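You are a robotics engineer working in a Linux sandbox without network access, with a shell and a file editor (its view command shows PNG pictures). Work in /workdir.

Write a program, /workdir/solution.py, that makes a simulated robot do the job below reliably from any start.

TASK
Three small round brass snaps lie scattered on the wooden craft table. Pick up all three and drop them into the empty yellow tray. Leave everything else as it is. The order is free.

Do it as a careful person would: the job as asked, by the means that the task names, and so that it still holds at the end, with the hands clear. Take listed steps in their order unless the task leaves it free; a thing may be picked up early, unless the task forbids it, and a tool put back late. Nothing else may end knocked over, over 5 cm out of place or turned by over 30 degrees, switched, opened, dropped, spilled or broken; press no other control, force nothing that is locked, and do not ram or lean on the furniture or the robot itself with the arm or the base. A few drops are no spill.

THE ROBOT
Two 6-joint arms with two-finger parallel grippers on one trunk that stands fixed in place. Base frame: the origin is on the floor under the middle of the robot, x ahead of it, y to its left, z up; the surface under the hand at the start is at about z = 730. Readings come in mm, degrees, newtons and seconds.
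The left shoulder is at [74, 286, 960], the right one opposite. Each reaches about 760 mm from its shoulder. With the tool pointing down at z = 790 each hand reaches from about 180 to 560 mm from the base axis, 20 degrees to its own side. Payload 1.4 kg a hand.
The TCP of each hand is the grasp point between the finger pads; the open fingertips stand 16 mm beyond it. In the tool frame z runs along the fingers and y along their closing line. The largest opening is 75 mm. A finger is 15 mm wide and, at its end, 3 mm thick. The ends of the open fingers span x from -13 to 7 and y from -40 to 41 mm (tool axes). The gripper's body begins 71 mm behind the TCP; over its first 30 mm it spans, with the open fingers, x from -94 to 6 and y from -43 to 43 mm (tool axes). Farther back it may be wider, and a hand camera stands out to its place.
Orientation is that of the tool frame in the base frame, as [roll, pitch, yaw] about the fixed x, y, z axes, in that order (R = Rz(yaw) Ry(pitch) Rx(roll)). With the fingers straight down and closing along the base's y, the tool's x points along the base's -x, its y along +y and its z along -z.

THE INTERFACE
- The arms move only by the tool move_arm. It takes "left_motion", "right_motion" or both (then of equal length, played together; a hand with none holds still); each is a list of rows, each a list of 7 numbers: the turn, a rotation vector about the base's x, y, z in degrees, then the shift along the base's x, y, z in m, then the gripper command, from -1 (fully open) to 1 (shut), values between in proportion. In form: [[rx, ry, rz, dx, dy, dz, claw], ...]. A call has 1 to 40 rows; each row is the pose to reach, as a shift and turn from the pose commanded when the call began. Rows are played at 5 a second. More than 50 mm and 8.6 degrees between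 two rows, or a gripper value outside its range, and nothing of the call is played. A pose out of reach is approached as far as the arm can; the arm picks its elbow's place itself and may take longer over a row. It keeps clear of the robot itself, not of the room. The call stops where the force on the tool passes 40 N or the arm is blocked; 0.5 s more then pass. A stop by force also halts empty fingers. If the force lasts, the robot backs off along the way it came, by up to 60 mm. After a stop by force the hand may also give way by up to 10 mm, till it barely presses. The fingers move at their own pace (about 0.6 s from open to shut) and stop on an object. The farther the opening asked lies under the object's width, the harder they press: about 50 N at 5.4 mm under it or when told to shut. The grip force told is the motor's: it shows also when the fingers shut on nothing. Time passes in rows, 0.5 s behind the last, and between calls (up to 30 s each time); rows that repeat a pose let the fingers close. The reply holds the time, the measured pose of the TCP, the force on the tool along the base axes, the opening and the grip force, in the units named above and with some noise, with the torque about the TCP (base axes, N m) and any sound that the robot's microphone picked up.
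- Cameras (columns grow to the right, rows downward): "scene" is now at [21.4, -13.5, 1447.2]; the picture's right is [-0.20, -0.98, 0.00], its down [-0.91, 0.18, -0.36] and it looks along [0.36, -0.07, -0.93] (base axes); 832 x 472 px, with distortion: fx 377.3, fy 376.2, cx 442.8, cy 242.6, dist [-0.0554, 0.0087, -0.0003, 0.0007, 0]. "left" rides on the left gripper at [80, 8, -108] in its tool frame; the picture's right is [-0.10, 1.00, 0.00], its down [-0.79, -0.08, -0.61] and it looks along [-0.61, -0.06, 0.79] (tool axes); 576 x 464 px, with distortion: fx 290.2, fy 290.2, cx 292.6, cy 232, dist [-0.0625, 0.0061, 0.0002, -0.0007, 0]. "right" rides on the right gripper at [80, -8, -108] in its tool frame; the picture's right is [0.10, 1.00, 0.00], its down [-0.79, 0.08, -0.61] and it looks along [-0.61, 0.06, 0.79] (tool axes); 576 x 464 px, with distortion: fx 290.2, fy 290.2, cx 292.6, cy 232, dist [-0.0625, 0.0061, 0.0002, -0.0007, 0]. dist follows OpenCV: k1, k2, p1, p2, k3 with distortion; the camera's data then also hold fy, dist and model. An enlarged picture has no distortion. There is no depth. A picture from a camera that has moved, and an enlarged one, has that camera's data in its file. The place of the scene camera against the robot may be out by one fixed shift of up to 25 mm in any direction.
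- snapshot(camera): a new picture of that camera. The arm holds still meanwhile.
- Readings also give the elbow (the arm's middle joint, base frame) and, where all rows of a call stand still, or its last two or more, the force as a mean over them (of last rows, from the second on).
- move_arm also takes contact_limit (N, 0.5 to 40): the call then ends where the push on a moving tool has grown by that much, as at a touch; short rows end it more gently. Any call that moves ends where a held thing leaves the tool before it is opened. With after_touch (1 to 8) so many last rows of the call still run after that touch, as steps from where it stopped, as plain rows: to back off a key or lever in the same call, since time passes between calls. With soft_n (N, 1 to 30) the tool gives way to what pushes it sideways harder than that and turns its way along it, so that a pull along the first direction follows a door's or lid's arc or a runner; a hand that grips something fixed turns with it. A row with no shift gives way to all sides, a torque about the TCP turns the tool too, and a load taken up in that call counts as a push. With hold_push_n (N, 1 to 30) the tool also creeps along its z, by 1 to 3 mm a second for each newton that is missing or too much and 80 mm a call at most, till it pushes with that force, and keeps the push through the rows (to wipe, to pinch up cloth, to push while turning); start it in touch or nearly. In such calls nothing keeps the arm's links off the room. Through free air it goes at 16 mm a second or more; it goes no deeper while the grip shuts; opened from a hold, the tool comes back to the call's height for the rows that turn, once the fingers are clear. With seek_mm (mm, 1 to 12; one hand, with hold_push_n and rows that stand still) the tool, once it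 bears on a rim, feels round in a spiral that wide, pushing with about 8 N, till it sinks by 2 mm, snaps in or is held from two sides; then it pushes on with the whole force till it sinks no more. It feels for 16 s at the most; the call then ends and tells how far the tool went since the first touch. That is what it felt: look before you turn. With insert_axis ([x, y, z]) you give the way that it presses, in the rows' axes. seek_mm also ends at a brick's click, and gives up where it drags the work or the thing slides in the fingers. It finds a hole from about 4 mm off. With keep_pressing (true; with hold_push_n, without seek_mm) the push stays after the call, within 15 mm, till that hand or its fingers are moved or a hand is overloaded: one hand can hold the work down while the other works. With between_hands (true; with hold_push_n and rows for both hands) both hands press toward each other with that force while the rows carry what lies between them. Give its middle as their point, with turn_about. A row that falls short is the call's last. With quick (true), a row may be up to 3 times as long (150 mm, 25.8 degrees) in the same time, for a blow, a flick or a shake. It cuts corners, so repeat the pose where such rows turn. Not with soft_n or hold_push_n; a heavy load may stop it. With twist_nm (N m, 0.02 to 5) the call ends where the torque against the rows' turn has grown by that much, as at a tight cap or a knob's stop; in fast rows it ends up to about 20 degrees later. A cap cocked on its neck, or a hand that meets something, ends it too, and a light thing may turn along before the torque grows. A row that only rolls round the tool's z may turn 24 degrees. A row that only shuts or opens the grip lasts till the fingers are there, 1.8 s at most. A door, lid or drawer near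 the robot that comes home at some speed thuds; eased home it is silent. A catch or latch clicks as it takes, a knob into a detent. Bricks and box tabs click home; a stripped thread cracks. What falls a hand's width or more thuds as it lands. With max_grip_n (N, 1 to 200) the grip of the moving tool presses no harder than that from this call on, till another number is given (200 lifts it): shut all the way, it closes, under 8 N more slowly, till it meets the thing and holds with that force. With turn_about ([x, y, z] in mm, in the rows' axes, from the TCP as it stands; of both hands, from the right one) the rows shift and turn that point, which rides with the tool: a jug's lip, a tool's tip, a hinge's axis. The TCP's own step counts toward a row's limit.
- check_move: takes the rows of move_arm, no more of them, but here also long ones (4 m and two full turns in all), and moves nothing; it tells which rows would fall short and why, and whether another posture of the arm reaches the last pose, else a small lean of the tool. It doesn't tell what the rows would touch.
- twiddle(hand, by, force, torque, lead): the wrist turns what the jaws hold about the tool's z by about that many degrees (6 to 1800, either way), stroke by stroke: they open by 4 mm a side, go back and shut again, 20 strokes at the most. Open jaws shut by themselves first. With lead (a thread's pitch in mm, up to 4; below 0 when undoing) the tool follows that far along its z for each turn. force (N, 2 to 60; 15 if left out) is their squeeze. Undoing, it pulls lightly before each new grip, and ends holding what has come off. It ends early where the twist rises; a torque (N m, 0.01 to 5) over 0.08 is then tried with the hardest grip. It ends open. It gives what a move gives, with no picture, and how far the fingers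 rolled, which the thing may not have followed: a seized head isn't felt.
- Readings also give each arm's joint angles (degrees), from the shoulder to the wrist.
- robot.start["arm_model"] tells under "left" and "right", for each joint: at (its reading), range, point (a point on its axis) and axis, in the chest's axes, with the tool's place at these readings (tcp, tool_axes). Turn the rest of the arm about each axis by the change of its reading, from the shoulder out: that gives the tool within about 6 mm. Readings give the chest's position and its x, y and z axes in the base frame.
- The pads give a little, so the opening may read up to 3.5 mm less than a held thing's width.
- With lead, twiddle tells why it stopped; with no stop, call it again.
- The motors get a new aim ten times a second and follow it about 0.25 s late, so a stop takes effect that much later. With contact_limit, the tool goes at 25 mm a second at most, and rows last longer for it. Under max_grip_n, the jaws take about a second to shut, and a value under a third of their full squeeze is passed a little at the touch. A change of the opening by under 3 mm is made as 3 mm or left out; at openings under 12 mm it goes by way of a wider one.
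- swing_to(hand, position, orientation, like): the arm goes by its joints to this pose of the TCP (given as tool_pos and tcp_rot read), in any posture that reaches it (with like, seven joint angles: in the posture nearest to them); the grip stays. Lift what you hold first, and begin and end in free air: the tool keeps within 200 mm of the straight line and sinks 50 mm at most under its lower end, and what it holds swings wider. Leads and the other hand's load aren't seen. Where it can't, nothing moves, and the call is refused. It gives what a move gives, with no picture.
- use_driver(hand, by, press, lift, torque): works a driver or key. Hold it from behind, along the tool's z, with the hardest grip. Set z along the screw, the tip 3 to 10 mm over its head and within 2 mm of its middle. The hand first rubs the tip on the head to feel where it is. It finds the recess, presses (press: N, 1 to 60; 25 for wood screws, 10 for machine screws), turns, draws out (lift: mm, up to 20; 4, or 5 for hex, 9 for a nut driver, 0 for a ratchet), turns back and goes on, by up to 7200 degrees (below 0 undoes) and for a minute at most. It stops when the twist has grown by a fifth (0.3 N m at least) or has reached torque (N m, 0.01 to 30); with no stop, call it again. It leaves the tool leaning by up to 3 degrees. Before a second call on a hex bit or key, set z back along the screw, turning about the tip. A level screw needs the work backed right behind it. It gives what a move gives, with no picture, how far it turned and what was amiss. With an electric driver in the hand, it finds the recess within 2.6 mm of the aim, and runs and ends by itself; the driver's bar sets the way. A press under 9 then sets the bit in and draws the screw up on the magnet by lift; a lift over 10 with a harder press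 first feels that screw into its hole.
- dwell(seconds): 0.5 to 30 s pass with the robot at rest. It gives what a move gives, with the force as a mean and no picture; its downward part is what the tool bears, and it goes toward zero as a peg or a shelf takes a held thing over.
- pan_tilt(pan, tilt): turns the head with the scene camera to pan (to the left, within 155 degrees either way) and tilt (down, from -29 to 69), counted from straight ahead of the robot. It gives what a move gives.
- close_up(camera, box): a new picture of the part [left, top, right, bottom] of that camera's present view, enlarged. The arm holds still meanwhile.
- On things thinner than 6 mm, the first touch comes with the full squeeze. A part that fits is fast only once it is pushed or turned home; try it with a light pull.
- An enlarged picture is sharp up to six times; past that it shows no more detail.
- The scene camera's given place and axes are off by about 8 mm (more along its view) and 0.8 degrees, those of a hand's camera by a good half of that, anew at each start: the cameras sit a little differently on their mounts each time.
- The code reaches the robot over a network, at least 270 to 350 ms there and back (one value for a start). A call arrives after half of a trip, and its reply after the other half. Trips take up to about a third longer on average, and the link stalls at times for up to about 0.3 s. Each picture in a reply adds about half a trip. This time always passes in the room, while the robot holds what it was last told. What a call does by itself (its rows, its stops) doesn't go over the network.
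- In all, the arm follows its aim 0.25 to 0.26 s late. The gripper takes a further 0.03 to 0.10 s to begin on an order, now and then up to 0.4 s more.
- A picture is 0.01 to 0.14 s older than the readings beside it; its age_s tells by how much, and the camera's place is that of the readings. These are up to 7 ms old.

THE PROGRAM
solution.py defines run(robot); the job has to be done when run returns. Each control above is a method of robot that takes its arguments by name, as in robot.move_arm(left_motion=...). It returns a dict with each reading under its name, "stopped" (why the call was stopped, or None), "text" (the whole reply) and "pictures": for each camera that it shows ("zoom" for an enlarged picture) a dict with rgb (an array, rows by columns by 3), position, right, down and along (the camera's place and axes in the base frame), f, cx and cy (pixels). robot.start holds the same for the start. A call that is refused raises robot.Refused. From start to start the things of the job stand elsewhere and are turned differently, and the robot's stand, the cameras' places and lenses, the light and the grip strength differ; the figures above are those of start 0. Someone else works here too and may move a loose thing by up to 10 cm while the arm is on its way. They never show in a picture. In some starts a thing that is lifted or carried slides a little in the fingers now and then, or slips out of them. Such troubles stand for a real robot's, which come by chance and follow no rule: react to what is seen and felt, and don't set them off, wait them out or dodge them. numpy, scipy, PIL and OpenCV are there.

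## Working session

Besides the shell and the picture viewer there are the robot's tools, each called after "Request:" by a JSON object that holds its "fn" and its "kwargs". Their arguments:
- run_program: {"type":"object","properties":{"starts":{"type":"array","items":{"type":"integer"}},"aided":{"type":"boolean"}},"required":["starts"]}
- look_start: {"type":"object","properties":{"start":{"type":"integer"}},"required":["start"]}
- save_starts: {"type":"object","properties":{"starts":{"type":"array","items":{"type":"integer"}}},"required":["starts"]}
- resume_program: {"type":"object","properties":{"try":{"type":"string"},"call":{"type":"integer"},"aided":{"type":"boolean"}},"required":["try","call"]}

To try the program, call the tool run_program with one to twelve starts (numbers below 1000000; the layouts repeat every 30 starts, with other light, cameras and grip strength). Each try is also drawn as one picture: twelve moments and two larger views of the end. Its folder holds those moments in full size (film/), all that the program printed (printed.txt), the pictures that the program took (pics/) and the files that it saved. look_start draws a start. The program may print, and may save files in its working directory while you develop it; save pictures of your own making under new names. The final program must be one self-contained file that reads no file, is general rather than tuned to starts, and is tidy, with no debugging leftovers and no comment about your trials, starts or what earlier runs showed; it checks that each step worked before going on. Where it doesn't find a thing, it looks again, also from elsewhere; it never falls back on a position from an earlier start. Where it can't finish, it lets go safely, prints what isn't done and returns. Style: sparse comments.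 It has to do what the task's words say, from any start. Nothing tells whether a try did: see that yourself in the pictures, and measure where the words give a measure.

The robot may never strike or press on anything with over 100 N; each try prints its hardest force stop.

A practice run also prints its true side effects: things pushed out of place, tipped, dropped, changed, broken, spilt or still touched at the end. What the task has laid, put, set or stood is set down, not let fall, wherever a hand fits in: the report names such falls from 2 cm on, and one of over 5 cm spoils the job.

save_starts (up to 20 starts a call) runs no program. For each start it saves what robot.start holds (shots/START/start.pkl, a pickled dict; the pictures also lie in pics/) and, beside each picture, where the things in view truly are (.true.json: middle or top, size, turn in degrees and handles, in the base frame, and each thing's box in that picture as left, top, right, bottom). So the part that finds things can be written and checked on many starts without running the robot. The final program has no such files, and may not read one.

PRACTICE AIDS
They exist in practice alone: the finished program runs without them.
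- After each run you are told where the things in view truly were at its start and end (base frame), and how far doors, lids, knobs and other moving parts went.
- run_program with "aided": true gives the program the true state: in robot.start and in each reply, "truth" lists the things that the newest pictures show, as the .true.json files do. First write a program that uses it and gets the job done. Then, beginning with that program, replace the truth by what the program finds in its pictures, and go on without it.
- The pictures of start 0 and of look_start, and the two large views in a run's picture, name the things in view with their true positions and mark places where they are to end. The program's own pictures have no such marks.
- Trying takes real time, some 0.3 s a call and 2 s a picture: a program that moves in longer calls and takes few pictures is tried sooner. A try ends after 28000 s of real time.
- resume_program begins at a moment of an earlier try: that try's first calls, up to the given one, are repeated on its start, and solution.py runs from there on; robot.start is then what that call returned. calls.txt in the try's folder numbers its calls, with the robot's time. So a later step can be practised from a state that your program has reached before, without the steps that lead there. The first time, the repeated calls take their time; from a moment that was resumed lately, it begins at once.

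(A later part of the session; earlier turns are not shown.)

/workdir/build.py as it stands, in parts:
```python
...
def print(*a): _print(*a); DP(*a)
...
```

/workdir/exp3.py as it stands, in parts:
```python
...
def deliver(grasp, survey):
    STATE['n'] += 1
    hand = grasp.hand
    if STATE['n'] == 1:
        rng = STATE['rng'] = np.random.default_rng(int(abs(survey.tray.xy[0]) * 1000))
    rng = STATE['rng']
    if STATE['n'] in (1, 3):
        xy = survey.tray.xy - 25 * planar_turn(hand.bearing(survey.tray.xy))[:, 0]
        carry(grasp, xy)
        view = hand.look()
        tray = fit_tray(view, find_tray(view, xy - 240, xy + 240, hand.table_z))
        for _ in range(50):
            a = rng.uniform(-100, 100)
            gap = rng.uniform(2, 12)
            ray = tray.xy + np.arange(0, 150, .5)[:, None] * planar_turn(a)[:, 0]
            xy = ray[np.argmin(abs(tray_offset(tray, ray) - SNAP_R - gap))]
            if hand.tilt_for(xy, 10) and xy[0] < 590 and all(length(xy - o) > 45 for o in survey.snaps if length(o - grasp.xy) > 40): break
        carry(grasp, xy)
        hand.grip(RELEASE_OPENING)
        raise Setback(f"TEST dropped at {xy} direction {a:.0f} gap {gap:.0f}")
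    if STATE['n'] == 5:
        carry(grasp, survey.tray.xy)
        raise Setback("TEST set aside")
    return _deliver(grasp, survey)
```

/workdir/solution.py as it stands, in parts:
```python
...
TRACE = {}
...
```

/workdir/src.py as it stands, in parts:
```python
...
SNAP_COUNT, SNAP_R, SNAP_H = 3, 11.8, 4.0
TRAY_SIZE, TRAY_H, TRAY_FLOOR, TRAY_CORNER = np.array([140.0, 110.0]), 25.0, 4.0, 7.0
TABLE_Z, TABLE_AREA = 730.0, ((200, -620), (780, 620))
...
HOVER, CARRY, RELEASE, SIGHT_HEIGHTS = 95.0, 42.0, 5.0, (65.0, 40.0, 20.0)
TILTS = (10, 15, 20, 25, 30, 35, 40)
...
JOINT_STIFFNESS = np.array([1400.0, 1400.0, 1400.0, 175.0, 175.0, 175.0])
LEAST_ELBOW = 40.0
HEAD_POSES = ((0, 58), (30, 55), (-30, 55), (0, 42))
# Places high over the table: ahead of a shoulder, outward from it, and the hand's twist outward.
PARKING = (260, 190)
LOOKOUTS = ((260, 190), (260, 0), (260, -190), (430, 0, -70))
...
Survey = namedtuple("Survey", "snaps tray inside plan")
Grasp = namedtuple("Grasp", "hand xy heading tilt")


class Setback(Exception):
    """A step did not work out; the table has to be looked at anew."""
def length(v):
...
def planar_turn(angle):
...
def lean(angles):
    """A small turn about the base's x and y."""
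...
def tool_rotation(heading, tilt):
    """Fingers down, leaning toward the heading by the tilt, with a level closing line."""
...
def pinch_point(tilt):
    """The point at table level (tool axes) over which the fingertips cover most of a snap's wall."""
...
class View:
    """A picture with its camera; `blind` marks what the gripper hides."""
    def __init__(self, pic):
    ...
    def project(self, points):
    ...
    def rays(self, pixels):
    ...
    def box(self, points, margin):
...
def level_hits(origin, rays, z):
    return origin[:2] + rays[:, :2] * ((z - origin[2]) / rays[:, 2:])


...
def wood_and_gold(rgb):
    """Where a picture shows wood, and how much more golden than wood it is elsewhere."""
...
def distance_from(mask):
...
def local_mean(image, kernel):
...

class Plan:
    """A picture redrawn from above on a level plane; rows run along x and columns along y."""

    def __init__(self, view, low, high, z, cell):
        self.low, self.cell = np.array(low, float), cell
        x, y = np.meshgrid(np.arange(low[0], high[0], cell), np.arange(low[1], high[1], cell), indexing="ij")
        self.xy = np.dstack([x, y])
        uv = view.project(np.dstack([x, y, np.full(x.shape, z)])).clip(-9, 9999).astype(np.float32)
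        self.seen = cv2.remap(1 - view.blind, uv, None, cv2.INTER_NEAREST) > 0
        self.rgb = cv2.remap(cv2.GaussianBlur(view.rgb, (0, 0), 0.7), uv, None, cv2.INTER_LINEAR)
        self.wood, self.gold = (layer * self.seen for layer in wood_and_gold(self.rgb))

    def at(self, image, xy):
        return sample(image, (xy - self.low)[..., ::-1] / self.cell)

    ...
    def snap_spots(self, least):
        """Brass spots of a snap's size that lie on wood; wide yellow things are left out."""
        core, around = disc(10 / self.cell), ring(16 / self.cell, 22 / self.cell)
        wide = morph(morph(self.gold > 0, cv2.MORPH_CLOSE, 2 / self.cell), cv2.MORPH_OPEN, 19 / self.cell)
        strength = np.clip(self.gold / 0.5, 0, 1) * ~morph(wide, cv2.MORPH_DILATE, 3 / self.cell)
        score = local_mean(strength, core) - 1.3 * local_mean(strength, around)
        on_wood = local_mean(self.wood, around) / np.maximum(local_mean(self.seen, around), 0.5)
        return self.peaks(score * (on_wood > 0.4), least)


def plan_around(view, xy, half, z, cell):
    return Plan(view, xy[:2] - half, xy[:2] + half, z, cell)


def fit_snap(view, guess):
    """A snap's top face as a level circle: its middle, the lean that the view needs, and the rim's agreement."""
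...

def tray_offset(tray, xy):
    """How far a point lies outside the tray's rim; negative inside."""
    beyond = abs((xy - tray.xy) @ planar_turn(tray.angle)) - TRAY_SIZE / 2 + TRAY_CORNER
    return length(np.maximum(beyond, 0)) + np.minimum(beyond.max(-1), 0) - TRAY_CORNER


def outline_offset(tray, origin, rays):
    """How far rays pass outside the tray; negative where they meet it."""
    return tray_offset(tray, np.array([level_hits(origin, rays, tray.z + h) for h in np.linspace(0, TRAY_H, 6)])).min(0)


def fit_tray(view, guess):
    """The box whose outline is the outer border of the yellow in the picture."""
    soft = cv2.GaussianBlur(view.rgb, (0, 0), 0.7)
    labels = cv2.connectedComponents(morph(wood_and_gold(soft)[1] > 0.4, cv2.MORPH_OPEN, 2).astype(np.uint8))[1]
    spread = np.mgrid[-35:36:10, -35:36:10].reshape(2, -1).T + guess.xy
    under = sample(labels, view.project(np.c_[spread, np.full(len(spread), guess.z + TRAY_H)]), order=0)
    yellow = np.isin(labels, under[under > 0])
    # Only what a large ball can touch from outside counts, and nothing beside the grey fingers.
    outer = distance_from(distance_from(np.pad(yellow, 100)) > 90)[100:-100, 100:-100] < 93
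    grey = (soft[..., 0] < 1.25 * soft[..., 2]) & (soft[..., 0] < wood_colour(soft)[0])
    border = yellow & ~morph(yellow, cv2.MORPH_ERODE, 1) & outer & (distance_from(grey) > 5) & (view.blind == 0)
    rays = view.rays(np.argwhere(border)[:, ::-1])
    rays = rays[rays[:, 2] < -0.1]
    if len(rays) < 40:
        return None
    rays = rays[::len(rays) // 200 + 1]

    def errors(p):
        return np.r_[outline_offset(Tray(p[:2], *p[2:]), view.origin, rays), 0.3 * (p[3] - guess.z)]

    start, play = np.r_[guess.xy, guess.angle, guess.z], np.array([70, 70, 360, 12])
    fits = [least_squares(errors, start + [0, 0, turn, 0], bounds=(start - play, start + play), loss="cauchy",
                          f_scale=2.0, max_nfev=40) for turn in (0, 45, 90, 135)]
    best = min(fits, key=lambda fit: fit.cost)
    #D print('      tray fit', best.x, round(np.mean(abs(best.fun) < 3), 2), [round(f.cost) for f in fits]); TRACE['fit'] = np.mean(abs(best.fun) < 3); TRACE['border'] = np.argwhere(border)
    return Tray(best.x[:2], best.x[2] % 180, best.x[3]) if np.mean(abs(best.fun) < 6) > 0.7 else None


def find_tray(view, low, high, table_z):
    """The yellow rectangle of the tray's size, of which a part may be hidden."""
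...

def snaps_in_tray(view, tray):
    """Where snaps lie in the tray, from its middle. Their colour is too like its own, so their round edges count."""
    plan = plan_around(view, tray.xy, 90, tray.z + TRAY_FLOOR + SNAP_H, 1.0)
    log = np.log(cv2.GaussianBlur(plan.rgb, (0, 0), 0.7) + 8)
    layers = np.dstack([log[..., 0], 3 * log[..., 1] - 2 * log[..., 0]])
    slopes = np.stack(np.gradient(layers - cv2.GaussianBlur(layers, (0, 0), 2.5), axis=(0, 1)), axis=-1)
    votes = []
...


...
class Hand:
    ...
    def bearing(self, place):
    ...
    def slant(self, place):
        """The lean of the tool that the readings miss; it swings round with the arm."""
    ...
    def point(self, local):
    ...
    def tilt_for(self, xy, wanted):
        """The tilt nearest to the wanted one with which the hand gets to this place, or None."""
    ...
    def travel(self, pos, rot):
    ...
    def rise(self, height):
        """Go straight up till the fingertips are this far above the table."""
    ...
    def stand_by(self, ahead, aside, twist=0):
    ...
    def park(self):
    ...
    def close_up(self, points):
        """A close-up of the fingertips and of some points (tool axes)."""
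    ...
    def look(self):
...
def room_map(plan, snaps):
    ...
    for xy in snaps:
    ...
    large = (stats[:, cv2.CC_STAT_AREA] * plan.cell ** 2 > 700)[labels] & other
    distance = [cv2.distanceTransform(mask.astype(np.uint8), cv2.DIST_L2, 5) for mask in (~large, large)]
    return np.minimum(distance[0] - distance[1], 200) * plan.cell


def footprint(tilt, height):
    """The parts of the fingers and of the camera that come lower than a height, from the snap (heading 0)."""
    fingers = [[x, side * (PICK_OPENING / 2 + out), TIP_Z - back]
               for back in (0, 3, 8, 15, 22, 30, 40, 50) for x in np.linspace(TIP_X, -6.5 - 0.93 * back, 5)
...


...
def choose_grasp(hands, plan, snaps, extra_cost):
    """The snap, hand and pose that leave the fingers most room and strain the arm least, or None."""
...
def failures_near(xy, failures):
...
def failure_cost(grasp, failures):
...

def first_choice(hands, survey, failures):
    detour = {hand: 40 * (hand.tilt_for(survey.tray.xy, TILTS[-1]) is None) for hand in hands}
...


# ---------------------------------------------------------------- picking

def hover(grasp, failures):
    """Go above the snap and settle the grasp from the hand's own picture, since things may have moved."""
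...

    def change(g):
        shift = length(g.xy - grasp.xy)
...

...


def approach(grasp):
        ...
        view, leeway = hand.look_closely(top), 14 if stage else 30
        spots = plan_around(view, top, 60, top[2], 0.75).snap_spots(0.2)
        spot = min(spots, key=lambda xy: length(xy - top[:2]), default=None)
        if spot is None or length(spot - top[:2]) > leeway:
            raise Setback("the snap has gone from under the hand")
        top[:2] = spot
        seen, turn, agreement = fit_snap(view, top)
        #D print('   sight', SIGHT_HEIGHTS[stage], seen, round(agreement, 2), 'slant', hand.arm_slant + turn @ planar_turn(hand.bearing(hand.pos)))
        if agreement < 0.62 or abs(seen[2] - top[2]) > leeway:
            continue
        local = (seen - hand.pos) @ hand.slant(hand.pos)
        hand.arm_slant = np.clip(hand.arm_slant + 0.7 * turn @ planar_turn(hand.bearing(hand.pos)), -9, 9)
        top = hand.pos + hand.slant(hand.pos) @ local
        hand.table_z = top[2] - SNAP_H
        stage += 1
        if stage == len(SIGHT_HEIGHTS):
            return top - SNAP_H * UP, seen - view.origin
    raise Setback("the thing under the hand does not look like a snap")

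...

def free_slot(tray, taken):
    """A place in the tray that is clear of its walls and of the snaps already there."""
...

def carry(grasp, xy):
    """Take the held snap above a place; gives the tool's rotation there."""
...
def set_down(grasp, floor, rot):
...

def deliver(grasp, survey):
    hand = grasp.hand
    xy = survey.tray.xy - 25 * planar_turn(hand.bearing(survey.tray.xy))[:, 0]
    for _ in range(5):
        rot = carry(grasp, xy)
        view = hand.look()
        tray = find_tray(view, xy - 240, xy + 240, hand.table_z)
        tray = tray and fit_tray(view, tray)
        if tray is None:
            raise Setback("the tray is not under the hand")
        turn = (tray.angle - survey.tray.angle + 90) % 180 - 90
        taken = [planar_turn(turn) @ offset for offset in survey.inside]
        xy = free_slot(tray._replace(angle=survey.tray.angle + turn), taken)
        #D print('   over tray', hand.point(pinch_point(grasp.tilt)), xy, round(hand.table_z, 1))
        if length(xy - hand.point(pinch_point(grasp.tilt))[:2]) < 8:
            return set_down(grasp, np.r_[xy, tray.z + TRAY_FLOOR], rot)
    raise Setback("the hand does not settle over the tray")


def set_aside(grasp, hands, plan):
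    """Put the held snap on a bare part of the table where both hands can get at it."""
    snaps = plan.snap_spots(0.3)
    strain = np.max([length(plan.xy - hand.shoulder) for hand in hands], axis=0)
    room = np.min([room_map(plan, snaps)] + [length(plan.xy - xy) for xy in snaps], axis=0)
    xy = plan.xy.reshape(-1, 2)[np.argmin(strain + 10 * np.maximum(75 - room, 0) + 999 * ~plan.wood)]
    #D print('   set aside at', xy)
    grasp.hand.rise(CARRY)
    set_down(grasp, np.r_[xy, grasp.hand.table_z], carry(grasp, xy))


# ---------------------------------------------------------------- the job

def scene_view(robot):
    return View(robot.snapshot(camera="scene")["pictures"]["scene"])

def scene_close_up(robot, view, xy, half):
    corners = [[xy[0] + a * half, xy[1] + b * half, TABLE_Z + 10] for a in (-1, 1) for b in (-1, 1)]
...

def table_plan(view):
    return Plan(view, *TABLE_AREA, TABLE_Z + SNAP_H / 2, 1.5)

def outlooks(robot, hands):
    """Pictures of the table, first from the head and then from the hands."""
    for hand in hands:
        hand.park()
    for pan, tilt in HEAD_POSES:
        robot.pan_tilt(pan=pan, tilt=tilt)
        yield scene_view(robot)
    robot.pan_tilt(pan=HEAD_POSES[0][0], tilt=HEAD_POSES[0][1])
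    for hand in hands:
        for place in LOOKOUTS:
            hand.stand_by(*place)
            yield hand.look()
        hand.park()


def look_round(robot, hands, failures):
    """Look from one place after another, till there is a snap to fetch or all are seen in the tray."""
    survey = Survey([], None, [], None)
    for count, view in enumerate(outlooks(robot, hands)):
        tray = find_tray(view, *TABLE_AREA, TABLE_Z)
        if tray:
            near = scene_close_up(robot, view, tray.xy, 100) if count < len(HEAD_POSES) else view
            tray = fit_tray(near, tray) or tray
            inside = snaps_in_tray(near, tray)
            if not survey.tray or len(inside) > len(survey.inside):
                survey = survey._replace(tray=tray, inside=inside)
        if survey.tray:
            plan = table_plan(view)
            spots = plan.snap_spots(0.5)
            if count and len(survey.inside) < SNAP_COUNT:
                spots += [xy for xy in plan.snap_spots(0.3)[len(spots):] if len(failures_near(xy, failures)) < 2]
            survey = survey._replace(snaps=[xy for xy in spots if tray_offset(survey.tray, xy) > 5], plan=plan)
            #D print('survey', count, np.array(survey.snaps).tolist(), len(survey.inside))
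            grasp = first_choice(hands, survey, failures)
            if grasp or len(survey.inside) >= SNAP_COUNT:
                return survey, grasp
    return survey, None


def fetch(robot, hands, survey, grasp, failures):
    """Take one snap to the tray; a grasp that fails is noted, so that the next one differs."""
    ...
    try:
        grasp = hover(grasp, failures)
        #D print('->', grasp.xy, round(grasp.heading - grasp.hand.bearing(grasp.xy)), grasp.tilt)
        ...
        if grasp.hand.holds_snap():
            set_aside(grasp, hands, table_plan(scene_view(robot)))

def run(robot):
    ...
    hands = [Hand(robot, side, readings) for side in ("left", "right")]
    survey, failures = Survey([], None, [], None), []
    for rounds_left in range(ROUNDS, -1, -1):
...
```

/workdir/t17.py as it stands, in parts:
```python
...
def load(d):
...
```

```bash
cd /workdir && python3 - <<'E'
s=open('src.py').read()
def rep(a,b,n=1):
    global s
    assert s.count(a)==n,(a,s.count(a))
    s=s.replace(a,b)
def between(a,b,new):
    global s
    i=s.index(a); j=s.index(b,i); s=s[:i]+new+s[j:]
# geometry of the tray goes before Plan
i=s.index('def tray_offset'); j=s.index('def fit_tray'); geo=s[i:j]; s=s[:i]+s[j:]
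geo=geo.replace('''    return tray_offset(tray, np.array([level_hits(origin, rays, tray.z + h) for h in np.linspace(0, TRAY_H, 6)])).min(0)''','''    return np.min([tray_offset(tray, level_hits(origin, rays, tray.z + h)) for h in np.linspace(0, TRAY_H, 6)], axis=0)''')
rep('class Plan:',geo+'class Plan:')
rep('origin[:2] + rays[:, :2] * ((z - origin[2]) / rays[:, 2:])','origin[:2] + rays[..., :2] * ((z - origin[2]) / rays[..., 2:])')
between('    def __init__(self, view, low, high, z, cell):','    def at(self','''    def __init__(self, view, low, high, z, cell, tray=None):
        self.low, self.cell, self.tray = np.array(low, float), cell, tray
        x, y = np.meshgrid(np.arange(low[0], high[0], cell), np.arange(low[1], high[1], cell), indexing="ij")
        points = np.dstack([x, y, np.full(x.shape, z)])
        self.xy = points[..., :2]
        uv = view.project(points).clip(-9, 9999).astype(np.float32)
        self.rgb = cv2.remap(cv2.GaussianBlur(view.rgb, (0, 0), 0.7), uv, None, cv2.INTER_LINEAR)
        self.behind_tray = outline_offset(tray, view.origin, points - view.origin) < 3 if tray else np.zeros_like(x, bool)
        self.seen = (cv2.remap(1 - view.blind, uv, None, cv2.INTER_NEAREST) > 0) & ~self.behind_tray
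        self.wood, self.gold = (layer * self.seen for layer in wood_and_gold(self.rgb))

''')
rep('''        """Brass spots of a snap's size that lie on wood; wide yellow things are left out."""''','''        """Brass spots of a snap's size that lie on wood, also partly behind the tray; wide yellow is left out."""''')
rep('''        score = local_mean(strength, core) - 1.3 * local_mean(strength, around)
''','''        in_sight = np.maximum(1 - local_mean(self.behind_tray, core), 0.4)
        score = local_mean(strength, core) / in_sight - 1.3 * local_mean(strength, around)
''')
rep('''def plan_around(view, xy, half, z, cell):
    return Plan(view, xy[:2] - half, xy[:2] + half, z, cell)''','''def plan_around(view, xy, half, z, cell, tray=None):
    return Plan(view, xy[:2] - half, xy[:2] + half, z, cell, tray)''')
rep('''    best = min(fits, key=lambda fit: fit.cost)
''','''    best = min(fits, key=lambda fit: fit.cost * (0.7 if fit is fits[0] else 1))
''')
rep('''def snaps_in_tray(''','''def find_tray_again(view, known, table_z):
    rough = find_tray(view, known.xy - 240, known.xy + 240, table_z)
    return rough and fit_tray(view, rough._replace(angle=known.angle))


def snaps_in_tray(''')
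between('    distance = [cv2.distanceTransform(mask','\n\ndef footprint','''    room = np.minimum(distance_from(large) - distance_from(~large), 200) * plan.cell
    return np.minimum(room, tray_offset(plan.tray, plan.xy)) if plan.tray else room
''')
between('def hover(','    def change(g)','''def hover(grasp, survey, failures):
    """Go above the snap and settle the grasp from the hand's own picture, since things may have moved."""
    hand, rot = grasp.hand, tool_rotation(grasp.heading, grasp.tilt)
    hand.travel(np.r_[grasp.xy, hand.table_z + HOVER] - rot @ pinch_point(grasp.tilt), hand.slant(grasp.xy).T @ rot)
    view = hand.look()
    tray = find_tray_again(view, survey.tray, hand.table_z) if tray_offset(survey.tray, grasp.xy) < 50 else None
    plan = plan_around(view, grasp.xy, 170, (tray.z if tray else hand.table_z) + SNAP_H, 1.0, tray)

''')
between("        spots = plan_around(view, top, 60","        stage += 1",'''        spots = plan_around(view, top, 60, top[2], 0.75).snap_spots(0.2)
        spots = [np.r_[xy, top[2]] for xy in spots if length(xy - top[:2]) < leeway]
        seen, turn, agreement = max((fit_snap(view, guess) for guess in [*spots, top]), key=lambda fit: fit[2])
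        #D print('   sight', SIGHT_HEIGHTS[stage], len(spots), seen, round(agreement, 2), 'slant', hand.arm_slant + turn @ planar_turn(hand.bearing(hand.pos)))
        if agreement < WHOLE_RIM:
            # Part of a rim tells the direction to the snap, but not its distance or lean.
            seen, turn = np.r_[level_hits(view.origin, seen - view.origin, top[2]), top[2]], np.zeros(2)
        if agreement < PART_RIM or length(seen - top) > leeway:
            if not spots:
                raise Setback("the snap has gone from under the hand")
            top = spots[0]
            continue
        local = (seen - hand.pos) @ hand.slant(hand.pos)
        hand.arm_slant = np.clip(hand.arm_slant + 0.7 * turn @ planar_turn(hand.bearing(hand.pos)), -9, 9)
        top = hand.pos + hand.slant(hand.pos) @ local
        hand.table_z = top[2] - SNAP_H
''')
rep('LEAST_ELBOW = 40.0\n','LEAST_ELBOW = 40.0\nWHOLE_RIM, PART_RIM = 0.75, 0.35\n')
between('def free_slot','def carry','''def free_slot(survey):
    """A place in the tray (its own axes) that is clear of its walls and of the snaps already there."""
    taken = [offset @ planar_turn(survey.tray.angle) for offset in survey.inside]
    slots = np.array([[x, y] for x in (-26, 26, -13, 13, 0) for y in (-12, 12, 0)])
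    return max(slots, key=lambda slot: min([36] + [length(slot - other) for other in taken]))


''')
between('def deliver','# ---------------------------------------------------------------- the job','''def deliver(grasp, survey):
    hand, slot = grasp.hand, free_slot(survey)
    xy = survey.tray.xy - 25 * planar_turn(hand.bearing(survey.tray.xy))[:, 0]
    for leeway in (8, 8, 10, 12, 14):
        rot = carry(grasp, xy)
        tray = find_tray_again(hand.look(), survey.tray, hand.table_z)
        if tray is None:
            raise Setback("the tray is not under the hand")
        turn = (tray.angle - survey.tray.angle + 90) % 180 - 90
        xy = tray.xy + planar_turn(survey.tray.angle + turn) @ slot
        #D print('   over tray', hand.point(pinch_point(grasp.tilt)), xy, round(hand.table_z, 1), round(tray.z, 1), round(turn))
        if length(xy - hand.point(pinch_point(grasp.tilt))[:2]) < leeway:
            return set_down(grasp, np.r_[xy, tray.z + TRAY_FLOOR], rot)
    raise Setback("the hand does not settle over the tray")


def set_aside(grasp, survey):
    """Put the held snap on bare wood on the way to the tray, where the other hand may get at it too."""
    hand = grasp.hand
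    hand.rise(CARRY)
    for share in (0.9, 0.7, 0.5, 0.3, 0.0):
        xy = grasp.xy + share * (survey.tray.xy - grasp.xy)
        if hand.tilt_for(xy, grasp.tilt) is not None:
            rot = carry(grasp, xy)
            plan = plan_around(hand.look(), xy, 45, hand.table_z, 1.5)
            #D print('   set aside at', xy, share, plan.wood.sum() / plan.seen.sum())
            if share == 0 or plan.wood.sum() > 0.88 * plan.seen.sum():
                return set_down(grasp, np.r_[xy, hand.table_z], rot)


''')
between('def scene_view','def scene_close_up','')
between('def table_plan','def outlooks','')
rep('yield scene_view(robot)','yield View(robot.snapshot(camera="scene")["pictures"]["scene"])')
between('        tray = find_tray(view, *TABLE_AREA, TABLE_Z)','            if count and len','''        rough, tray = find_tray(view, *TABLE_AREA, TABLE_Z), None
        if rough:
            near = scene_close_up(robot, view, rough.xy, 110) if count < len(HEAD_POSES) else view
            tray = fit_tray(near, rough)
            inside = snaps_in_tray(near, tray or rough)
            if not survey.tray or len(inside) > len(survey.inside):
                survey = survey._replace(tray=tray or rough, inside=inside)
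        if survey.tray:
            plan = Plan(view, *TABLE_AREA, (tray.z if tray else TABLE_Z) + SNAP_H / 2, 1.5, tray)
            spots = plan.snap_spots(0.5)
''')
rep("plan.snap_spots(0.3)[len(spots):]","plan.snap_spots(0.4)[len(spots):]")
rep("survey._replace(snaps=[xy for xy in spots if tray_offset(survey.tray, xy) > 5], plan=plan)","survey._replace(snaps=[xy for xy in spots if tray_offset(plan.tray or survey.tray, xy) > 4], plan=plan)")
rep('grasp = hover(grasp, failures)','grasp = hover(grasp, survey, failures)')
rep('set_aside(grasp, hands, table_plan(scene_view(robot)))','set_aside(grasp, survey)')
rep('def fetch(robot, hands,','def fetch(hands,'); rep('fetch(robot, hands, survey','fetch(hands, survey')
rep("; TRACE['fit'] = np.mean(abs(best.fun) < 3); TRACE['border'] = np.argwhere(border)","")
open('src.py','w').write(s)
E
python3 build.py; cat > t19.py <<'E'
import pickle,numpy as np,cv2,sys,glob,time
import solution as S
from solution import *
from builtins import print
S.DP=lambda *a,**k:None
cv2.setNumThreads(1)
def job(d):
    L=pickle.load(open(d+'/log.pkl','rb'));out=[]
    for i,(n,k,r) in enumerate(L):
        if n=='snapshot' and k['camera']=='scene': v=View(r['pictures']['scene'])
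        if n=='close_up' and k['camera']=='scene' and len(out)<5:
            z=View(r['pictures']['zoom']);t=fit_tray(z,find_tray(v,*TABLE_AREA,730.))
            if t is None: out.append(None);continue
            p=plan_around(v,t.xy,130,t.z+2,1.5,t);lv={}
            for th in (.1,.2,.3,.4,.5,.6,.7,.8,.9):
                for xy in p.snap_spots(th): lv[tuple(xy)]=th
            out.append([(round(float(tray_offset(t,np.array(k)))),v_) for k,v_ in lv.items() if tray_offset(t,np.array(k))<30])
    return d[5:],round(float(t.z)),out
if __name__=='__main__':
    from multiprocessing import Pool
    with Pool(2) as p:
        for r in p.map(job,sorted(sum([glob.glob(f'runs/{a}_*') for a in sys.argv[1:]],[]))): print(*r)
E
python3 t19.py 011 012 013
```

```text
011_start10 718 [[(4, 0.1)], [], [], [(4, 0.1)], []]
011_start12 718 [[(9, 0.5), (1, 0.1)], [(9, 0.4), (8, 0.4), (1, 0.1)], [(9, 0.4), (8, 0.4), (1, 0.1), (1, 0.1)], [(8, 0.4), (8, 0.4), (1, 0.1)], [(8, 0.4), (8, 0.4), (7, 0.3), (0, 0.1), (0, 0.1)]]
011_start6 719 [[(4, 0.6), (4, 0.6), (3, 0.4), (17, 0.1)], [(3, 0.6), (3, 0.5), (3, 0.5), (3, 0.4), (18, 0.1)], [(4, 0.7), (4, 0.7), (4, 0.7), (4, 0.6), (18, 0.1)], [(3, 0.6), (4, 0.5), (3, 0.5), (18, 0.1)]]
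011_start7 720 [[(9, 0.5), (9, 0.5), (9, 0.4)], [(9, 0.7), (9, 0.7), (9, 0.7)], [(9, 0.4), (9, 0.4), (9, 0.4), (1, 0.1), (2, 0.1), (2, 0.1)], [(9, 0.5), (9, 0.4), (9, 0.4), (1, 0.1), (2, 0.1), (2, 0.1)]]
011_start8 718 [[(9, 0.1)], [(10, 0.1)], [(10, 0.1)], [(8, 0.1)]]
011_start9 725 [[(14, 0.6), (2, 0.3), (2, 0.2), (2, 0.1)], [(13, 0.6), (14, 0.5), (2, 0.4), (2, 0.2)], [(14, 0.6), (2, 0.5), (2, 0.3)], [(14, 0.6), (2, 0.4), (2, 0.2), (2, 0.1)]]
012_start13 718 [[(17, 0.1)], [(17, 0.2), (1, 0.2), (17, 0.2), (1, 0.2), (0, 0.1)], [(3, 0.2), (16, 0.2), (0, 0.2), (2, 0.2), (17, 0.1)], [(17, 0.1)]]
012_start14 718 [[(16, 0.2), (18, 0.1), (17, 0.1)], [(1, 0.2), (2, 0.2), (17, 0.1), (17, 0.1), (1, 0.1)], [(17, 0.2), (18, 0.1)], [(1, 0.3), (1, 0.3), (17, 0.2), (3, 0.2), (17, 0.1)]]
012_start15 718 [[(2, 0.2), (1, 0.1)], [(3, 0.3), (1, 0.2)], [(2, 0.3), (1, 0.2), (1, 0.1)], [(2, 0.2), (1, 0.1)]]
012_start16 726 [[(16, 0.2), (1, 0.2), (2, 0.2), (15, 0.1), (1, 0.1)], [(2, 0.3), (15, 0.2), (1, 0.2), (1, 0.2), (15, 0.1), (16, 0.1)], [(1, 0.3), (15, 0.2), (1, 0.2), (1, 0.1), (15, 0.1)], [(2, 0.3), (15, 0.2), (1, 0.2), (16, 0.1), (1, 0.1)]]
012_start17 718 [[(3, 0.4), (3, 0.3), (3, 0.3), (3, 0.3)], [(3, 0.4), (3, 0.3), (2, 0.3)], [(2, 0.4), (3, 0.3), (3, 0.3)], [(3, 0.4), (3, 0.3), (3, 0.3)]]
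012_start18 718 [[(2, 0.5), (1, 0.3)], [], [], [], []]
012_start19 720 [[(10, 0.2), (8, 0.1), (7, 0.1)], [(10, 0.2), (8, 0.1), (7, 0.1)], [(10, 0.2), (10, 0.1), (7, 0.1)], [(9, 0.2), (10, 0.1), (7, 0.1)], [(10, 0.2), (10, 0.2), (7, 0.1)]]
012_start20 718 [[(16, 0.2), (3, 0.1), (16, 0.1), (1, 0.1)], [(16, 0.2), (1, 0.2), (16, 0.1), (1, 0.1)], [(16, 0.3), (1, 0.1), (16, 0.1), (1, 0.1)], [(16, 0.2), (2, 0.1), (1, 0.1)], [(16, 0.2), (15, 0.1), (2, 0.1), (1, 0.1)]]
012_start22 721 [[(7, 0.5), (7, 0.4), (7, 0.4), (2, 0.1)], [(7, 0.5), (7, 0.5), (7, 0.4), (1, 0.1)], [(7, 0.5), (7, 0.4), (7, 0.4), (2, 0.1)], [(7, 0.5), (7, 0.4), (7, 0.4), (7, 0.4)]]
012_start23 719 [[(8, 0.3), (8, 0.3), (8, 0.3), (7, 0.3)], [(7, 0.3), (8, 0.3), (8, 0.3), (8, 0.2)], [(8, 0.5), (8, 0.5), (8, 0.5)], [(8, 0.5), (7, 0.5)]]
012_start24 718 [[(1, 0.3), (2, 0.3), (1, 0.2), (2, 0.1), (16, 0.1)], [(2, 0.3), (1, 0.3), (1, 0.2), (2, 0.1), (16, 0.1), (17, 0.1)], [(1, 0.3), (2, 0.3), (2, 0.1), (17, 0.1)], [(1, 0.3), (2, 0.3), (1, 0.2), (2, 0.1)]]
012_start25 718 [[(4, 0.2), (4, 0.1)], [(4, 0.2), (4, 0.2)], [(4, 0.3), (4, 0.1), (4, 0.1)], [(4, 0.2), (4, 0.1), (4, 0.1)], [(4, 0.2), (4, 0.2), (4, 0.1)]]
013_start13 718 [[(17, 0.1)], [(10, 0.9), (2, 0.2), (1, 0.1), (15, 0.1), (0, 0.1)], [(10, 0.9), (2, 0.2), (1, 0.1), (16, 0.1), (0, 0.1), (17, 0.1)], [(9, 0.9), (1, 0.2), (2, 0.1), (2, 0.1), (17, 0.1)], [(10, 0.9), (1, 0.2), (2, 0.1), (2, 0.1), (15, 0.1)]]
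013_start20 718 [[(15, 0.2), (16, 0.2), (3, 0.1)], [(9, 0.9), (1, 0.2), (15, 0.2), (16, 0.2), (1, 0.2)], [(9, 0.9), (1, 0.2), (16, 0.2), (2, 0.2), (16, 0.2)], [(9, 0.9), (2, 0.3), (1, 0.3), (16, 0.2), (16, 0.1)], [(11, 0.9), (3, 0.2), (15, 0.1), (2, 0.1)]]
013_start26 718 [[(2, 0.3)], [(2, 0.3)], [(2, 0.3)], [(15, 0.9), (3, 0.2)], [(15, 0.9), (3, 0.2)]]
013_start27 718 [[(6, 0.2), (6, 0.2)], [(21, 0.9), (7, 0.2), (5, 0.1)], [(23, 0.9), (6, 0.1), (5, 0.1)], [(16, 0.9), (21, 0.9), (6, 0.2)], [(16, 0.9), (6, 0.2), (6, 0.2)]]
```

```bash
cd /workdir && python3 - <<'E'
s=open('src.py').read()
def rep(a,b,n=1):
    global s
    assert s.count(a)==n,(a,s.count(a))
    s=s.replace(a,b)
rep('''        self.behind_tray = outline_offset(tray, view.origin, points - view.origin) < 3 if tray else np.zeros_like(x, bool)
''','''        self.behind_tray = np.zeros(x.shape, bool)
        if tray:
            blur = 1.5 + 3 * length(np.r_[tray.xy, z] - view.origin) / view.focal[0]
            self.behind_tray = outline_offset(tray, view.origin, points - view.origin) < blur
''')
rep('def fit_tray(view, guess):','def fit_tray(view, guess, z_play):')
rep('np.array([70, 70, 360, 12])','np.array([70, 70, 360, z_play])')
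rep('rough._replace(angle=known.angle))','rough._replace(angle=known.angle), 12)')
rep('fit_tray(near, rough)','fit_tray(near, rough, 1)')
rep('''            plan = Plan(view, *TABLE_AREA, (tray.z if tray else TABLE_Z) + SNAP_H / 2, 1.5, tray)
            spots = plan.snap_spots(0.5)
''','''            plan = Plan(view, *TABLE_AREA, TABLE_Z + SNAP_H / 2, 1.5, tray)
            spots = plan.snap_spots(0.5)
            if tray and len(spots) + len(survey.inside) < SNAP_COUNT:
                beside = plan_around(near, tray.xy, 115, TABLE_Z + SNAP_H / 2, 1.0, tray).snap_spots(0.45)
''')
open('src.py','w').write(s)
E
python3 build.py; sed -i 's/find_tray(v,\*TABLE_AREA,730.))/find_tray(v,*TABLE_AREA,730.),1)/; s/p=plan_around(v,t.xy,130,t.z+2,1.5,t);lv={}/lv={}/; s/for xy in p.snap_spots(th): lv\[tuple(xy)\]=th/for tag,p in P:\n                    for xy in p.snap_spots(th): lv[(*xy,tag)]=th/; s/^            for th in/            P=[("s",plan_around(v,t.xy,130,732,1.5,t)),("z",plan_around(z,t.xy,115,732,1.,t))]\n            for th in/; s/^            out.append(\[(round.*/            out.append(" ".join(f"{k[2]}{tray_offset(t,np.array(k[:2])):.0f}:{v_}" for k,v_ in lv.items() if tray_offset(t,np.array(k[:2]))<30))/' t19.py; python3 t19.py 011 012 013 | cut -c1-200
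```

```text
011_start10 729 [None, 's10:0.1 z30:0.1', '', '', 's8:0.1 s6:0.1']
011_start12 729 ['', '', '', '', '']
011_start6 729 ['', '', 's9:0.1', '']
011_start7 729 ['', '', '', '']
011_start8 729 ['', '', '', '']
011_start9 729 ['z7:0.1', 's8:0.1', 's8:0.1', 's8:0.1']
012_start13 729 ['', 'z18:0.2', 'z18:0.2', 'z16:0.1']
012_start14 729 ['', '', '', '']
012_start15 729 ['', '', '', '']
012_start16 729 ['', '', '', '']
012_start17 729 ['', '', '', '']
012_start18 729 ['', '', '', '', '']
012_start19 729 ['', '', '', '', '']
012_start20 729 ['', '', 'z2:0.1', 's8:0.1 z2:0.1', 'z2:0.1']
012_start22 729 ['z2:0.2', 'z2:0.2', 'z2:0.2', 'z2:0.2']
012_start23 729 ['', '', '', '']
012_start24 729 ['', '', '', '']
012_start25 729 ['', '', '', '', '']
013_start13 729 ['', 's13:0.4 z9:0.9 z22:0.2', 's13:0.4 z9:0.9 z18:0.2', 's11:0.3 z8:0.9 z17:0.1', 's13:0.4 z9:0.9 z22:0.2']
013_start20 729 ['', 's13:0.3 z10:0.9 z2:0.1', 's12:0.4 z8:0.9', 's13:0.3 z10:0.9 z2:0.1', 's14:0.4 z10:0.9']
013_start26 729 ['', '', '', 's10:0.9 z15:0.9', 's10:0.9 z15:0.9']
013_start27 729 ['', 's21:0.9 z21:0.9', 's22:0.9 z21:0.9', 's22:0.9 s19:0.5 z15:0.9 z19:0.9', 's19:0.5 z15:0.9']
```

```bash
cd /workdir && python3 - <<'E'
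s=open('src.py').read()
def rep(a,b,n=1):
    global s
    assert s.count(a)==n,(a,s.count(a))
    s=s.replace(a,b)
def between(a,b,new):
    global s
    i=s.index(a); j=s.index(b,i); s=s[:i]+new+s[j:]
between('def scene_close_up','def fetch','''def outlooks(robot, hands):
    """Pictures of the table with their camera's name, first from the head and then from the hands."""
    for hand in hands:
        hand.park()
    for pan, tilt in HEAD_POSES:
        robot.pan_tilt(pan=pan, tilt=tilt)
        yield "scene", View(robot.snapshot(camera="scene")["pictures"]["scene"])
    for hand in hands:
        for place in LOOKOUTS:
            hand.stand_by(*place)
            yield hand.side, hand.look()
        hand.park()


def scene_close_up(robot, view, xy, half):
    corners = [[xy[0] + a * half, xy[1] + b * half, TABLE_Z + 10] for a in (-1, 1) for b in (-1, 1)]
    return View(robot.close_up(camera="scene", box=view.box(corners, 3))["pictures"]["zoom"])


def survey_table(robot, camera, view, earlier):
    """The tray and the snaps in a picture; the earlier sight of the tray stays unless this one shows more in it."""
    tray, inside, z = earlier.tray, earlier.inside, TABLE_Z + SNAP_H / 2
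    rough, fitted, snaps = find_tray(view, *TABLE_AREA, TABLE_Z), None, []
    if rough:
        near = scene_close_up(robot, view, rough.xy, 115) if camera == "scene" else view
        fitted = fit_tray(near, rough, 1)
        counted = snaps_in_tray(near, fitted or rough)
        if not tray or len(counted) > len(inside):
            tray, inside = fitted or rough, counted
        snaps = plan_around(near, rough.xy, 115, z, 1.0, fitted).snap_spots(0.5)
    plan = Plan(view, *TABLE_AREA, z, 1.5, fitted)
    snaps += [xy for xy in plan.snap_spots(0.5) if all(length(xy - other) > 17 for other in snaps)]
    return Survey(snaps, tray, inside, plan)


def look_round(robot, hands, failures):
    """Look from one place after another, till there is a snap to fetch or all are seen in the tray."""
    survey = NOTHING_SEEN
    for looks, (camera, view) in enumerate(outlooks(robot, hands)):
        survey = survey_table(robot, camera, view, survey)
        #D print('survey', looks, np.array(survey.snaps).tolist(), len(survey.inside))
        # A place that keeps failing is tried again only after looks from elsewhere.
        wanted = [xy for xy in survey.snaps if len(failures_near(xy, failures)) < 3 + looks]
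        grasp = survey.tray and first_choice(hands, survey, wanted, failures)
        if grasp or len(survey.inside) >= SNAP_COUNT:
            return survey, grasp
    return survey, None


''')
between('def first_choice','# ---------------------------------------------------------------- picking','''def first_choice(hands, survey, wanted, failures):
    detour = {hand: 40 * (hand.tilt_for(survey.tray.xy, TILTS[-1]) is None) for hand in hands}

    def effort(g):
        if not any(g.xy is xy for xy in wanted):
            return np.inf
        return failure_cost(g, failures) + detour[g.hand] + 0.01 * length(g.xy - g.hand.shoulder)

    return choose_grasp(hands, survey.plan, survey.snaps, effort)


''')
rep('survey, failures = Survey([], None, [], None), []','survey, failures = NOTHING_SEEN, []')
rep('''Grasp = namedtuple("Grasp", "hand xy heading tilt")
''','''Grasp = namedtuple("Grasp", "hand xy heading tilt")
NOTHING_SEEN = Survey([], None, [], None)
''')
open('src.py','w').write(s)
E
sed -i 's/fit_tray(view, find_tray(view, xy - 240, xy + 240, hand.table_z))/find_tray_again(view, survey.tray, hand.table_z)/; s/rng.uniform(2, 12)/rng.uniform(1, 10)/' exp3.py; python3 build.py exp3.py; python3 -m pyflakes src.py 2>/dev/null; python3 -c "import solution"
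```

```text
(no output)
```

Request:
{"fn": "run_program", "kwargs": {"starts": [13,20,26,27]}}

```text
start 13: the program ran to its end; ended at 681 s after 378 calls; force stops 0; side effects: badge tray was pushed out of place; picture: runs/014_start13/film.png
truly, at the start (base frame, mm): brass snap middle [470.0, 166.0, 732.0], turned 57.0 degrees; badge tray middle [481.0, 52.0, 742.0], turned 29.0 degrees; brass snap middle [532.0, -142.0, 732.0], turned -36.0 degrees; brass snap middle [422.0, -162.0, 732.0], turned 84.0 degrees; thread cone middle [730.0, 600.0, 762.0], turned 0.0 degrees
truly, at the end (base frame, mm): brass snap middle [423.0, 26.0, 736.0], turned -33.0 degrees; badge tray middle [429.0, 52.0, 742.0], turned 28.0 degrees; brass snap middle [441.0, 62.0, 736.0], turned -5.0 degrees; brass snap middle [472.0, 52.0, 736.0], turned 17.0 degrees
Trying again: TEST dropped at [481.6 -25.1] direction -90 gap 8
Trying again: TEST dropped at [569.   27.8] direction -20 gap 5
Trying again: the snap is not where it was seen
Trying again: the fingers met something above the table
Trying again: the snap is not where it was seen
Trying again: the snap is not where it was seen
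Trying again: the snap has gone from under the hand
Trying again: the snap has gone from under the hand
Trying again: the fingers do not settle beside the snap
Trying again: the fingers shut without the snap
Trying again: TEST set aside
Done: the snaps are in the tray.

start 20: the program ran to its end; ended at 361 s after 209 calls; force stops 0; side effects: none; picture: runs/014_start20/film.png
truly, at the start (base frame, mm): brass snap middle [567.0, 236.0, 732.0], turned 74.0 degrees; badge tray middle [452.0, 108.0, 742.0], turned -142.0 degrees; brass snap middle [436.0, -175.0, 732.0], turned -121.0 degrees; brass snap middle [491.0, -104.0, 732.0], turned -108.0 degrees; pin back middle [675.0, -165.0, 736.0], turned 0.0 degrees; pin back middle [676.0, -234.0, 736.0], turned 0.0 degrees; pin back tray middle [710.0, -200.0, 740.0], turned -90.0 degrees; plotter pen middle [700.0, 0.0, 763.0], turned 0.0 degrees; leather tag middle [681.0, -350.0, 731.0], turned 0.0 degrees; pen cup middle [700.0, 0.0, 745.0], turned 0.0 degrees; pin back middle [746.0, -166.0, 736.0], turned 0.0 degrees
truly, at the end (base frame, mm): brass snap middle [416.0, 119.0, 736.0], turned -6.0 degrees; badge tray middle [430.0, 114.0, 742.0], turned -157.0 degrees; brass snap middle [461.0, 109.0, 736.0], turned -12.0 degrees; brass snap middle [419.0, 82.0, 736.0], turned -95.0 degrees; thread cone middle [680.0, 600.0, 762.0], turned 0.0 degrees; leather tag middle [681.0, -460.0, 731.0], turned 8.0 degrees; full bobbin middle [695.0, 468.0, 740.0], turned 0.0 degrees; leather tag middle [681.0, -405.0, 731.0], turned 4.0 degrees; empty bobbin middle [695.0, 420.0, 740.0], turned 0.0 degrees; label roll middle [690.0, -630.0, 758.0], turned 0.0 degrees; empty bobbin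 middle [696.0, 373.0, 740.0], turned 0.0 degrees; leather tag middle [681.0, -350.0, 731.0], turned 0.0 degrees
Trying again: the snap has gone from under the hand
Trying again: TEST dropped at [540.8  76. ] direction -19 gap 8
Trying again: TEST dropped at [562.8 118.4] direction 5 gap 10
Trying again: the snap has gone from under the hand
Trying again: TEST set aside
Trying again: the fingers shut without the snap
Done: the snaps are in the tray.

start 26: the program ran to its end; ended at 304 s after 176 calls; force stops 0; side effects: none; picture: runs/014_start26/film.png
truly, at the start (base frame, mm): brass snap middle [436.0, 211.0, 732.0], turned -151.0 degrees; badge tray middle [401.0, 26.0, 742.0], turned 102.0 degrees; brass snap middle [474.0, -115.0, 732.0], turned 18.0 degrees; brass snap middle [513.0, -302.0, 732.0], turned -103.0 degrees; badge shell middle [676.0, 166.0, 736.0], turned 0.0 degrees; badge shell middle [675.0, 235.0, 736.0], turned 0.0 degrees; pin back middle [675.0, -165.0, 736.0], turned 0.0 degrees; pin back middle [676.0, -234.0, 736.0], turned 0.0 degrees; plotter pen middle [700.0, 0.0, 763.0], turned 0.0 degrees; shell tray middle [710.0, 200.0, 740.0], turned -90.0 degrees; pen cup middle [700.0, 0.0, 745.0], turned 0.0 degrees; pin back tray middle [710.0, -200.0, 740.0], turned -90.0 degrees; leather tag middle [681.0, -350.0, 731.0], turned 0.0 degrees; badge shell middle [745.0, 164.0, 736.0], turned 0.0 degrees; badge shell middle [746.0, 234.0, 736.0], turned 0.0 degrees; empty bobbin middle [696.0, 373.0, 740.0], turned 0.0 degrees
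truly, at the end (base frame, mm): brass snap middle [410.0, 48.0, 736.0], turned -106.0 degrees; badge tray middle [398.0, 24.0, 742.0], turned 103.0 degrees; brass snap middle [387.0, 22.0, 736.0], turned -89.0 degrees; brass snap middle [417.0, 2.0, 736.0], turned -63.0 degrees; leather tag middle [681.0, -460.0, 731.0], turned 8.0 degrees; leather tag middle [681.0, -405.0, 731.0], turned 4.0 degrees; thread cone middle [680.0, 600.0, 762.0], turned 0.0 degrees; full bobbin middle [695.0, 468.0, 740.0], turned 0.0 degrees; empty bobbin middle [695.0, 420.0, 740.0], turned 0.0 degrees; label roll middle [690.0, -630.0, 758.0], turned 0.0 degrees; leather tag middle [681.0, -350.0, 731.0], turned 0.0 degrees; empty bobbin middle [696.0, 373.0, 740.0], turned 0.0 degrees
Trying again: TEST dropped at [403.4 114.9] direction 89 gap 7
Trying again: the snap has gone from under the hand
Trying again: TEST dropped at [459.  108.4] direction 56 gap 5
Trying again: TEST set aside
Done: the snaps are in the tray.

start 27: the program ran to its end; ended at 292 s after 168 calls; force stops 0; side effects: none; picture: runs/014_start27/film.png
truly, at the start (base frame, mm): brass snap middle [466.0, 177.0, 732.0], turned 77.0 degrees; badge tray middle [419.0, -48.0, 742.0], turned 69.0 degrees; brass snap middle [539.0, -56.0, 732.0], turned -3.0 degrees; brass snap middle [380.0, -241.0, 732.0], turned -24.0 degrees; pin back middle [626.0, -184.0, 736.0], turned 0.0 degrees; pin back middle [625.0, -115.0, 736.0], turned 0.0 degrees; leather tag middle [631.0, -300.0, 731.0], turned 0.0 degrees; plotter pen middle [650.0, 50.0, 763.0], turned 0.0 degrees; leather tag middle [631.0, -355.0, 731.0], turned 4.0 degrees; pin back tray middle [660.0, -150.0, 740.0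], turned -90.0 degrees; badge shell middle [626.0, 216.0, 736.0], turned 0.0 degrees; pen cup middle [650.0, 50.0, 745.0], turned 0.0 degrees; leather tag middle [631.0, -410.0, 731.0], turned 8.0 degrees; pin back middle [695.0, -186.0, 736.0], turned 0.0 degrees; badge shell middle [625.0, 285.0, 736.0], turned 0.0 degrees; pin back middle [696.0, -116.0, 736.0], turned 0.0 degrees
truly, at the end (base frame, mm): brass snap middle [422.0, -77.0, 736.0], turned 48.0 degrees; badge tray middle [419.0, -49.0, 742.0], turned 69.0 degrees; brass snap middle [441.0, -33.0, 736.0], turned 67.0 degrees; brass snap middle [408.0, -48.0, 736.0], turned -121.0 degrees; label roll middle [640.0, -580.0, 758.0], turned 0.0 degrees; leather tag middle [631.0, -410.0, 731.0], turned 8.0 degrees; empty bobbin middle [645.0, 470.0, 740.0], turned 0.0 degrees; full bobbin middle [645.0, 518.0, 740.0], turned 0.0 degrees; empty bobbin middle [646.0, 423.0, 740.0], turned 0.0 degrees; leather tag middle [631.0, -355.0, 731.0], turned 4.0 degrees; thread cone middle [630.0, 650.0, 762.0], turned 0.0 degrees; bobbin tray middle [670.0, 470.0, 737.0], turned -90.0 degrees; badge shell middle [625.0, 285.0, 736.0], turned 0.0 degrees; leather tag middle [631.0, -300.0, 731.0], turned 0.0 degrees; full bobbin middle [696.0, 469.0, 740.0], turned 0.0 degrees; full bobbin middle [697.0, 518.0, 740.0], turned 0.0 degrees
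truly, parts that move: badge press ram slides from 0 (shut) to 36 (open) mm: -0 at the start, -0 to -0 on the way, -0 at the end; badge press die table slides from 0 (shut) to 100 (open) mm: 0 at the start, 0 to 0 on the way, 0 at the end
Trying again: TEST dropped at [487.7 -63.7] direction -16 gap 3
Trying again: TEST dropped at [469.6  35.3] direction 59 gap 10
Trying again: TEST set aside
Trying again: the fingers met something on the way down
Done: the snaps are in the tray.
```

```bash
cd /workdir && f() { python3 res.py 014 start$1 | grep -v -e 'in tray' -e shift -e 'over tray' | cut -c1-110 | sed 's/ slant.*//'; }; f 13 | sed -n '20,84p'; echo; f 20 | grep -A26 'direction 5' | tail -22; f 27 | tail -16
```

```text
   sight 40.0 1 [ 534.1 -141.1  734.5] 1.0
   sight 20.0 1 [ 534.  -140.   734.1] 1.0
   touch [-0.3  1.1  0.8] [-3.0, -0.2, 2.8]
   soft 22.6 shut 22.6 21.7 [-0.4 -0.4] 0.6
Trying again: TEST dropped at [569.   27.8] direction -20 gap 5
survey 0 [[464.0, -31.5]] 1
-> [479.  -30.5] 80 40
   sight 65.0 1 [479.  -29.9 737.3] 0.9
   sight 40.0 1 [477.8 -31.5 737.2] 0.93
   sight 20.0 1 [477.6 -31.  737.3] 0.81
   touch [ 0.   0.9 -0.1] [-4.9, -1.2, 2.4]
   soft 21.8 shut 21.2 23.0 [-0.5  2.5] -0.5
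   down [0.1 0.7 6.7] 21.2
survey 0 [] 2
survey 1 [] 2
survey 2 [] 2
survey 3 [] 2
survey 4 [] 2
survey 5 [] 2
survey 6 [[405.5, 65.5], [552.5, 86.5]] 2
Trying again: the snap is not where it was seen
survey 0 [] 2
survey 1 [] 2
survey 2 [] 2
survey 3 [] 2
survey 4 [] 2
survey 5 [[570.5, 29.5], [569.0, 11.5]] 2
-> [587.   47.5] 20 40
   sight 65.0 1 [586.7  43.4 739.8] 0.96
   sight 40.0 1 [587.1  43.3 739.7] 0.94
   sight 20.0 1 [586.6  44.9 739.7] 0.93
   touch [ 6.5 -3.4 10.6] [0.3, 0.1, 2.7]
Trying again: the fingers met something above the table
survey 0 [] 2
survey 1 [] 2
survey 2 [] 2
survey 3 [] 2
survey 4 [] 2
survey 5 [] 2
survey 6 [[405.5, 62.5]] 2
Trying again: the snap is not where it was seen
survey 0 [] 2
survey 1 [] 2
survey 2 [] 2
survey 3 [] 2
survey 4 [] 2
survey 5 [] 2
survey 6 [[405.5, 62.5], [552.5, 83.5]] 2
Trying again: the snap is not where it was seen
survey 0 [] 2
survey 1 [] 2
survey 2 [] 2
survey 3 [] 2
survey 4 [] 2
survey 5 [[578.0, 32.5]] 2
grasp left [578.   32.5] 20 35 -> [558.   90.5] -60 40
   sight 65.0 0 [558.   90.5 732.7] 0.0
Trying again: the snap has gone from under the hand
survey 0 [] 2
survey 1 [] 2
survey 2 [] 2
survey 3 [] 2
survey 4 [] 2
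survey 5 [[578.0, 32.5]] 2
grasp left [578.   32.5] 20 35 -> [546.   32.5] 0 30

   sight 20.0 0 [533.5  56.8 716.9] 0.64
   touch [ 0.2 -0.   2.3] [-2.6, 0.8, 3.0]
   soft 21.8 shut 21.1 21.0 [ 0.6 -1.7] 2.2
   down [ 0.  -2.   6.3] 21.1
survey 0 [] 2
survey 1 [] 2
survey 2 [] 2
survey 3 [[547.0, 111.5]] 2
grasp left [547.  111.5] 30 20 -> [494.   68.5] 80 40
   sight 65.0 0 [494.   68.5 730.3] 0.0
Trying again: the snap has gone from under the hand
survey 0 [[545.5, 112.5]] 2
-> [557.5 117.5] 20 20
   sight 65.0 1 [560.7 119.  730.2] 0.85
   sight 40.0 1 [562.5 119.  729.9] 0.83
   sight 20.0 1 [559.2 118.7 731.5] 0.8
   touch [-0.7  0.4  0.6] [-10.0, 4.6, 2.6]
   soft 21.8 shut 21.1 20.8 [-0.  -0.8] 0.6
Trying again: TEST set aside
   set aside at [458.1 102.6] 0.9 0.0005897965202005308
   set aside at [480.2 105.9] 0.7 0.0
   set aside at [502.3 109.2] 0.5 0.01737567405632115
   set aside at [452.5 -58.5] 0.5 0.08068295949112822
   set aside at [466.1 -60.7] 0.3 0.18951211417192168
   set aside at [486.5 -64. ] 0.0 0.41583499667332
   down [ 0.9  1.1 24.3] 21.4
Trying again: the fingers met something on the way down
survey 0 [[504.5, -50.0]] 2
-> [506.5 -48. ] -40 15
   sight 65.0 1 [515.6 -47.3 719.8] 0.85
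   sight 40.0 1 [517.5 -50.5 723.7] 0.82
   sight 20.0 1 [516.1 -49.7 725.9] 0.76
   touch [1.9 1.9 8.6] [7.0, 4.4, 4.8]
   touch [ 0.8 -1.1 -0. ] [-3.0, -1.2, 3.1]
   soft 22.1 shut 21.4 21.3 [ 1.1 -1.5] -0.0
   down [ 1.5 -0.7  6. ] 21.4
survey 0 [] 3
Done: the snaps are in the tray.
```

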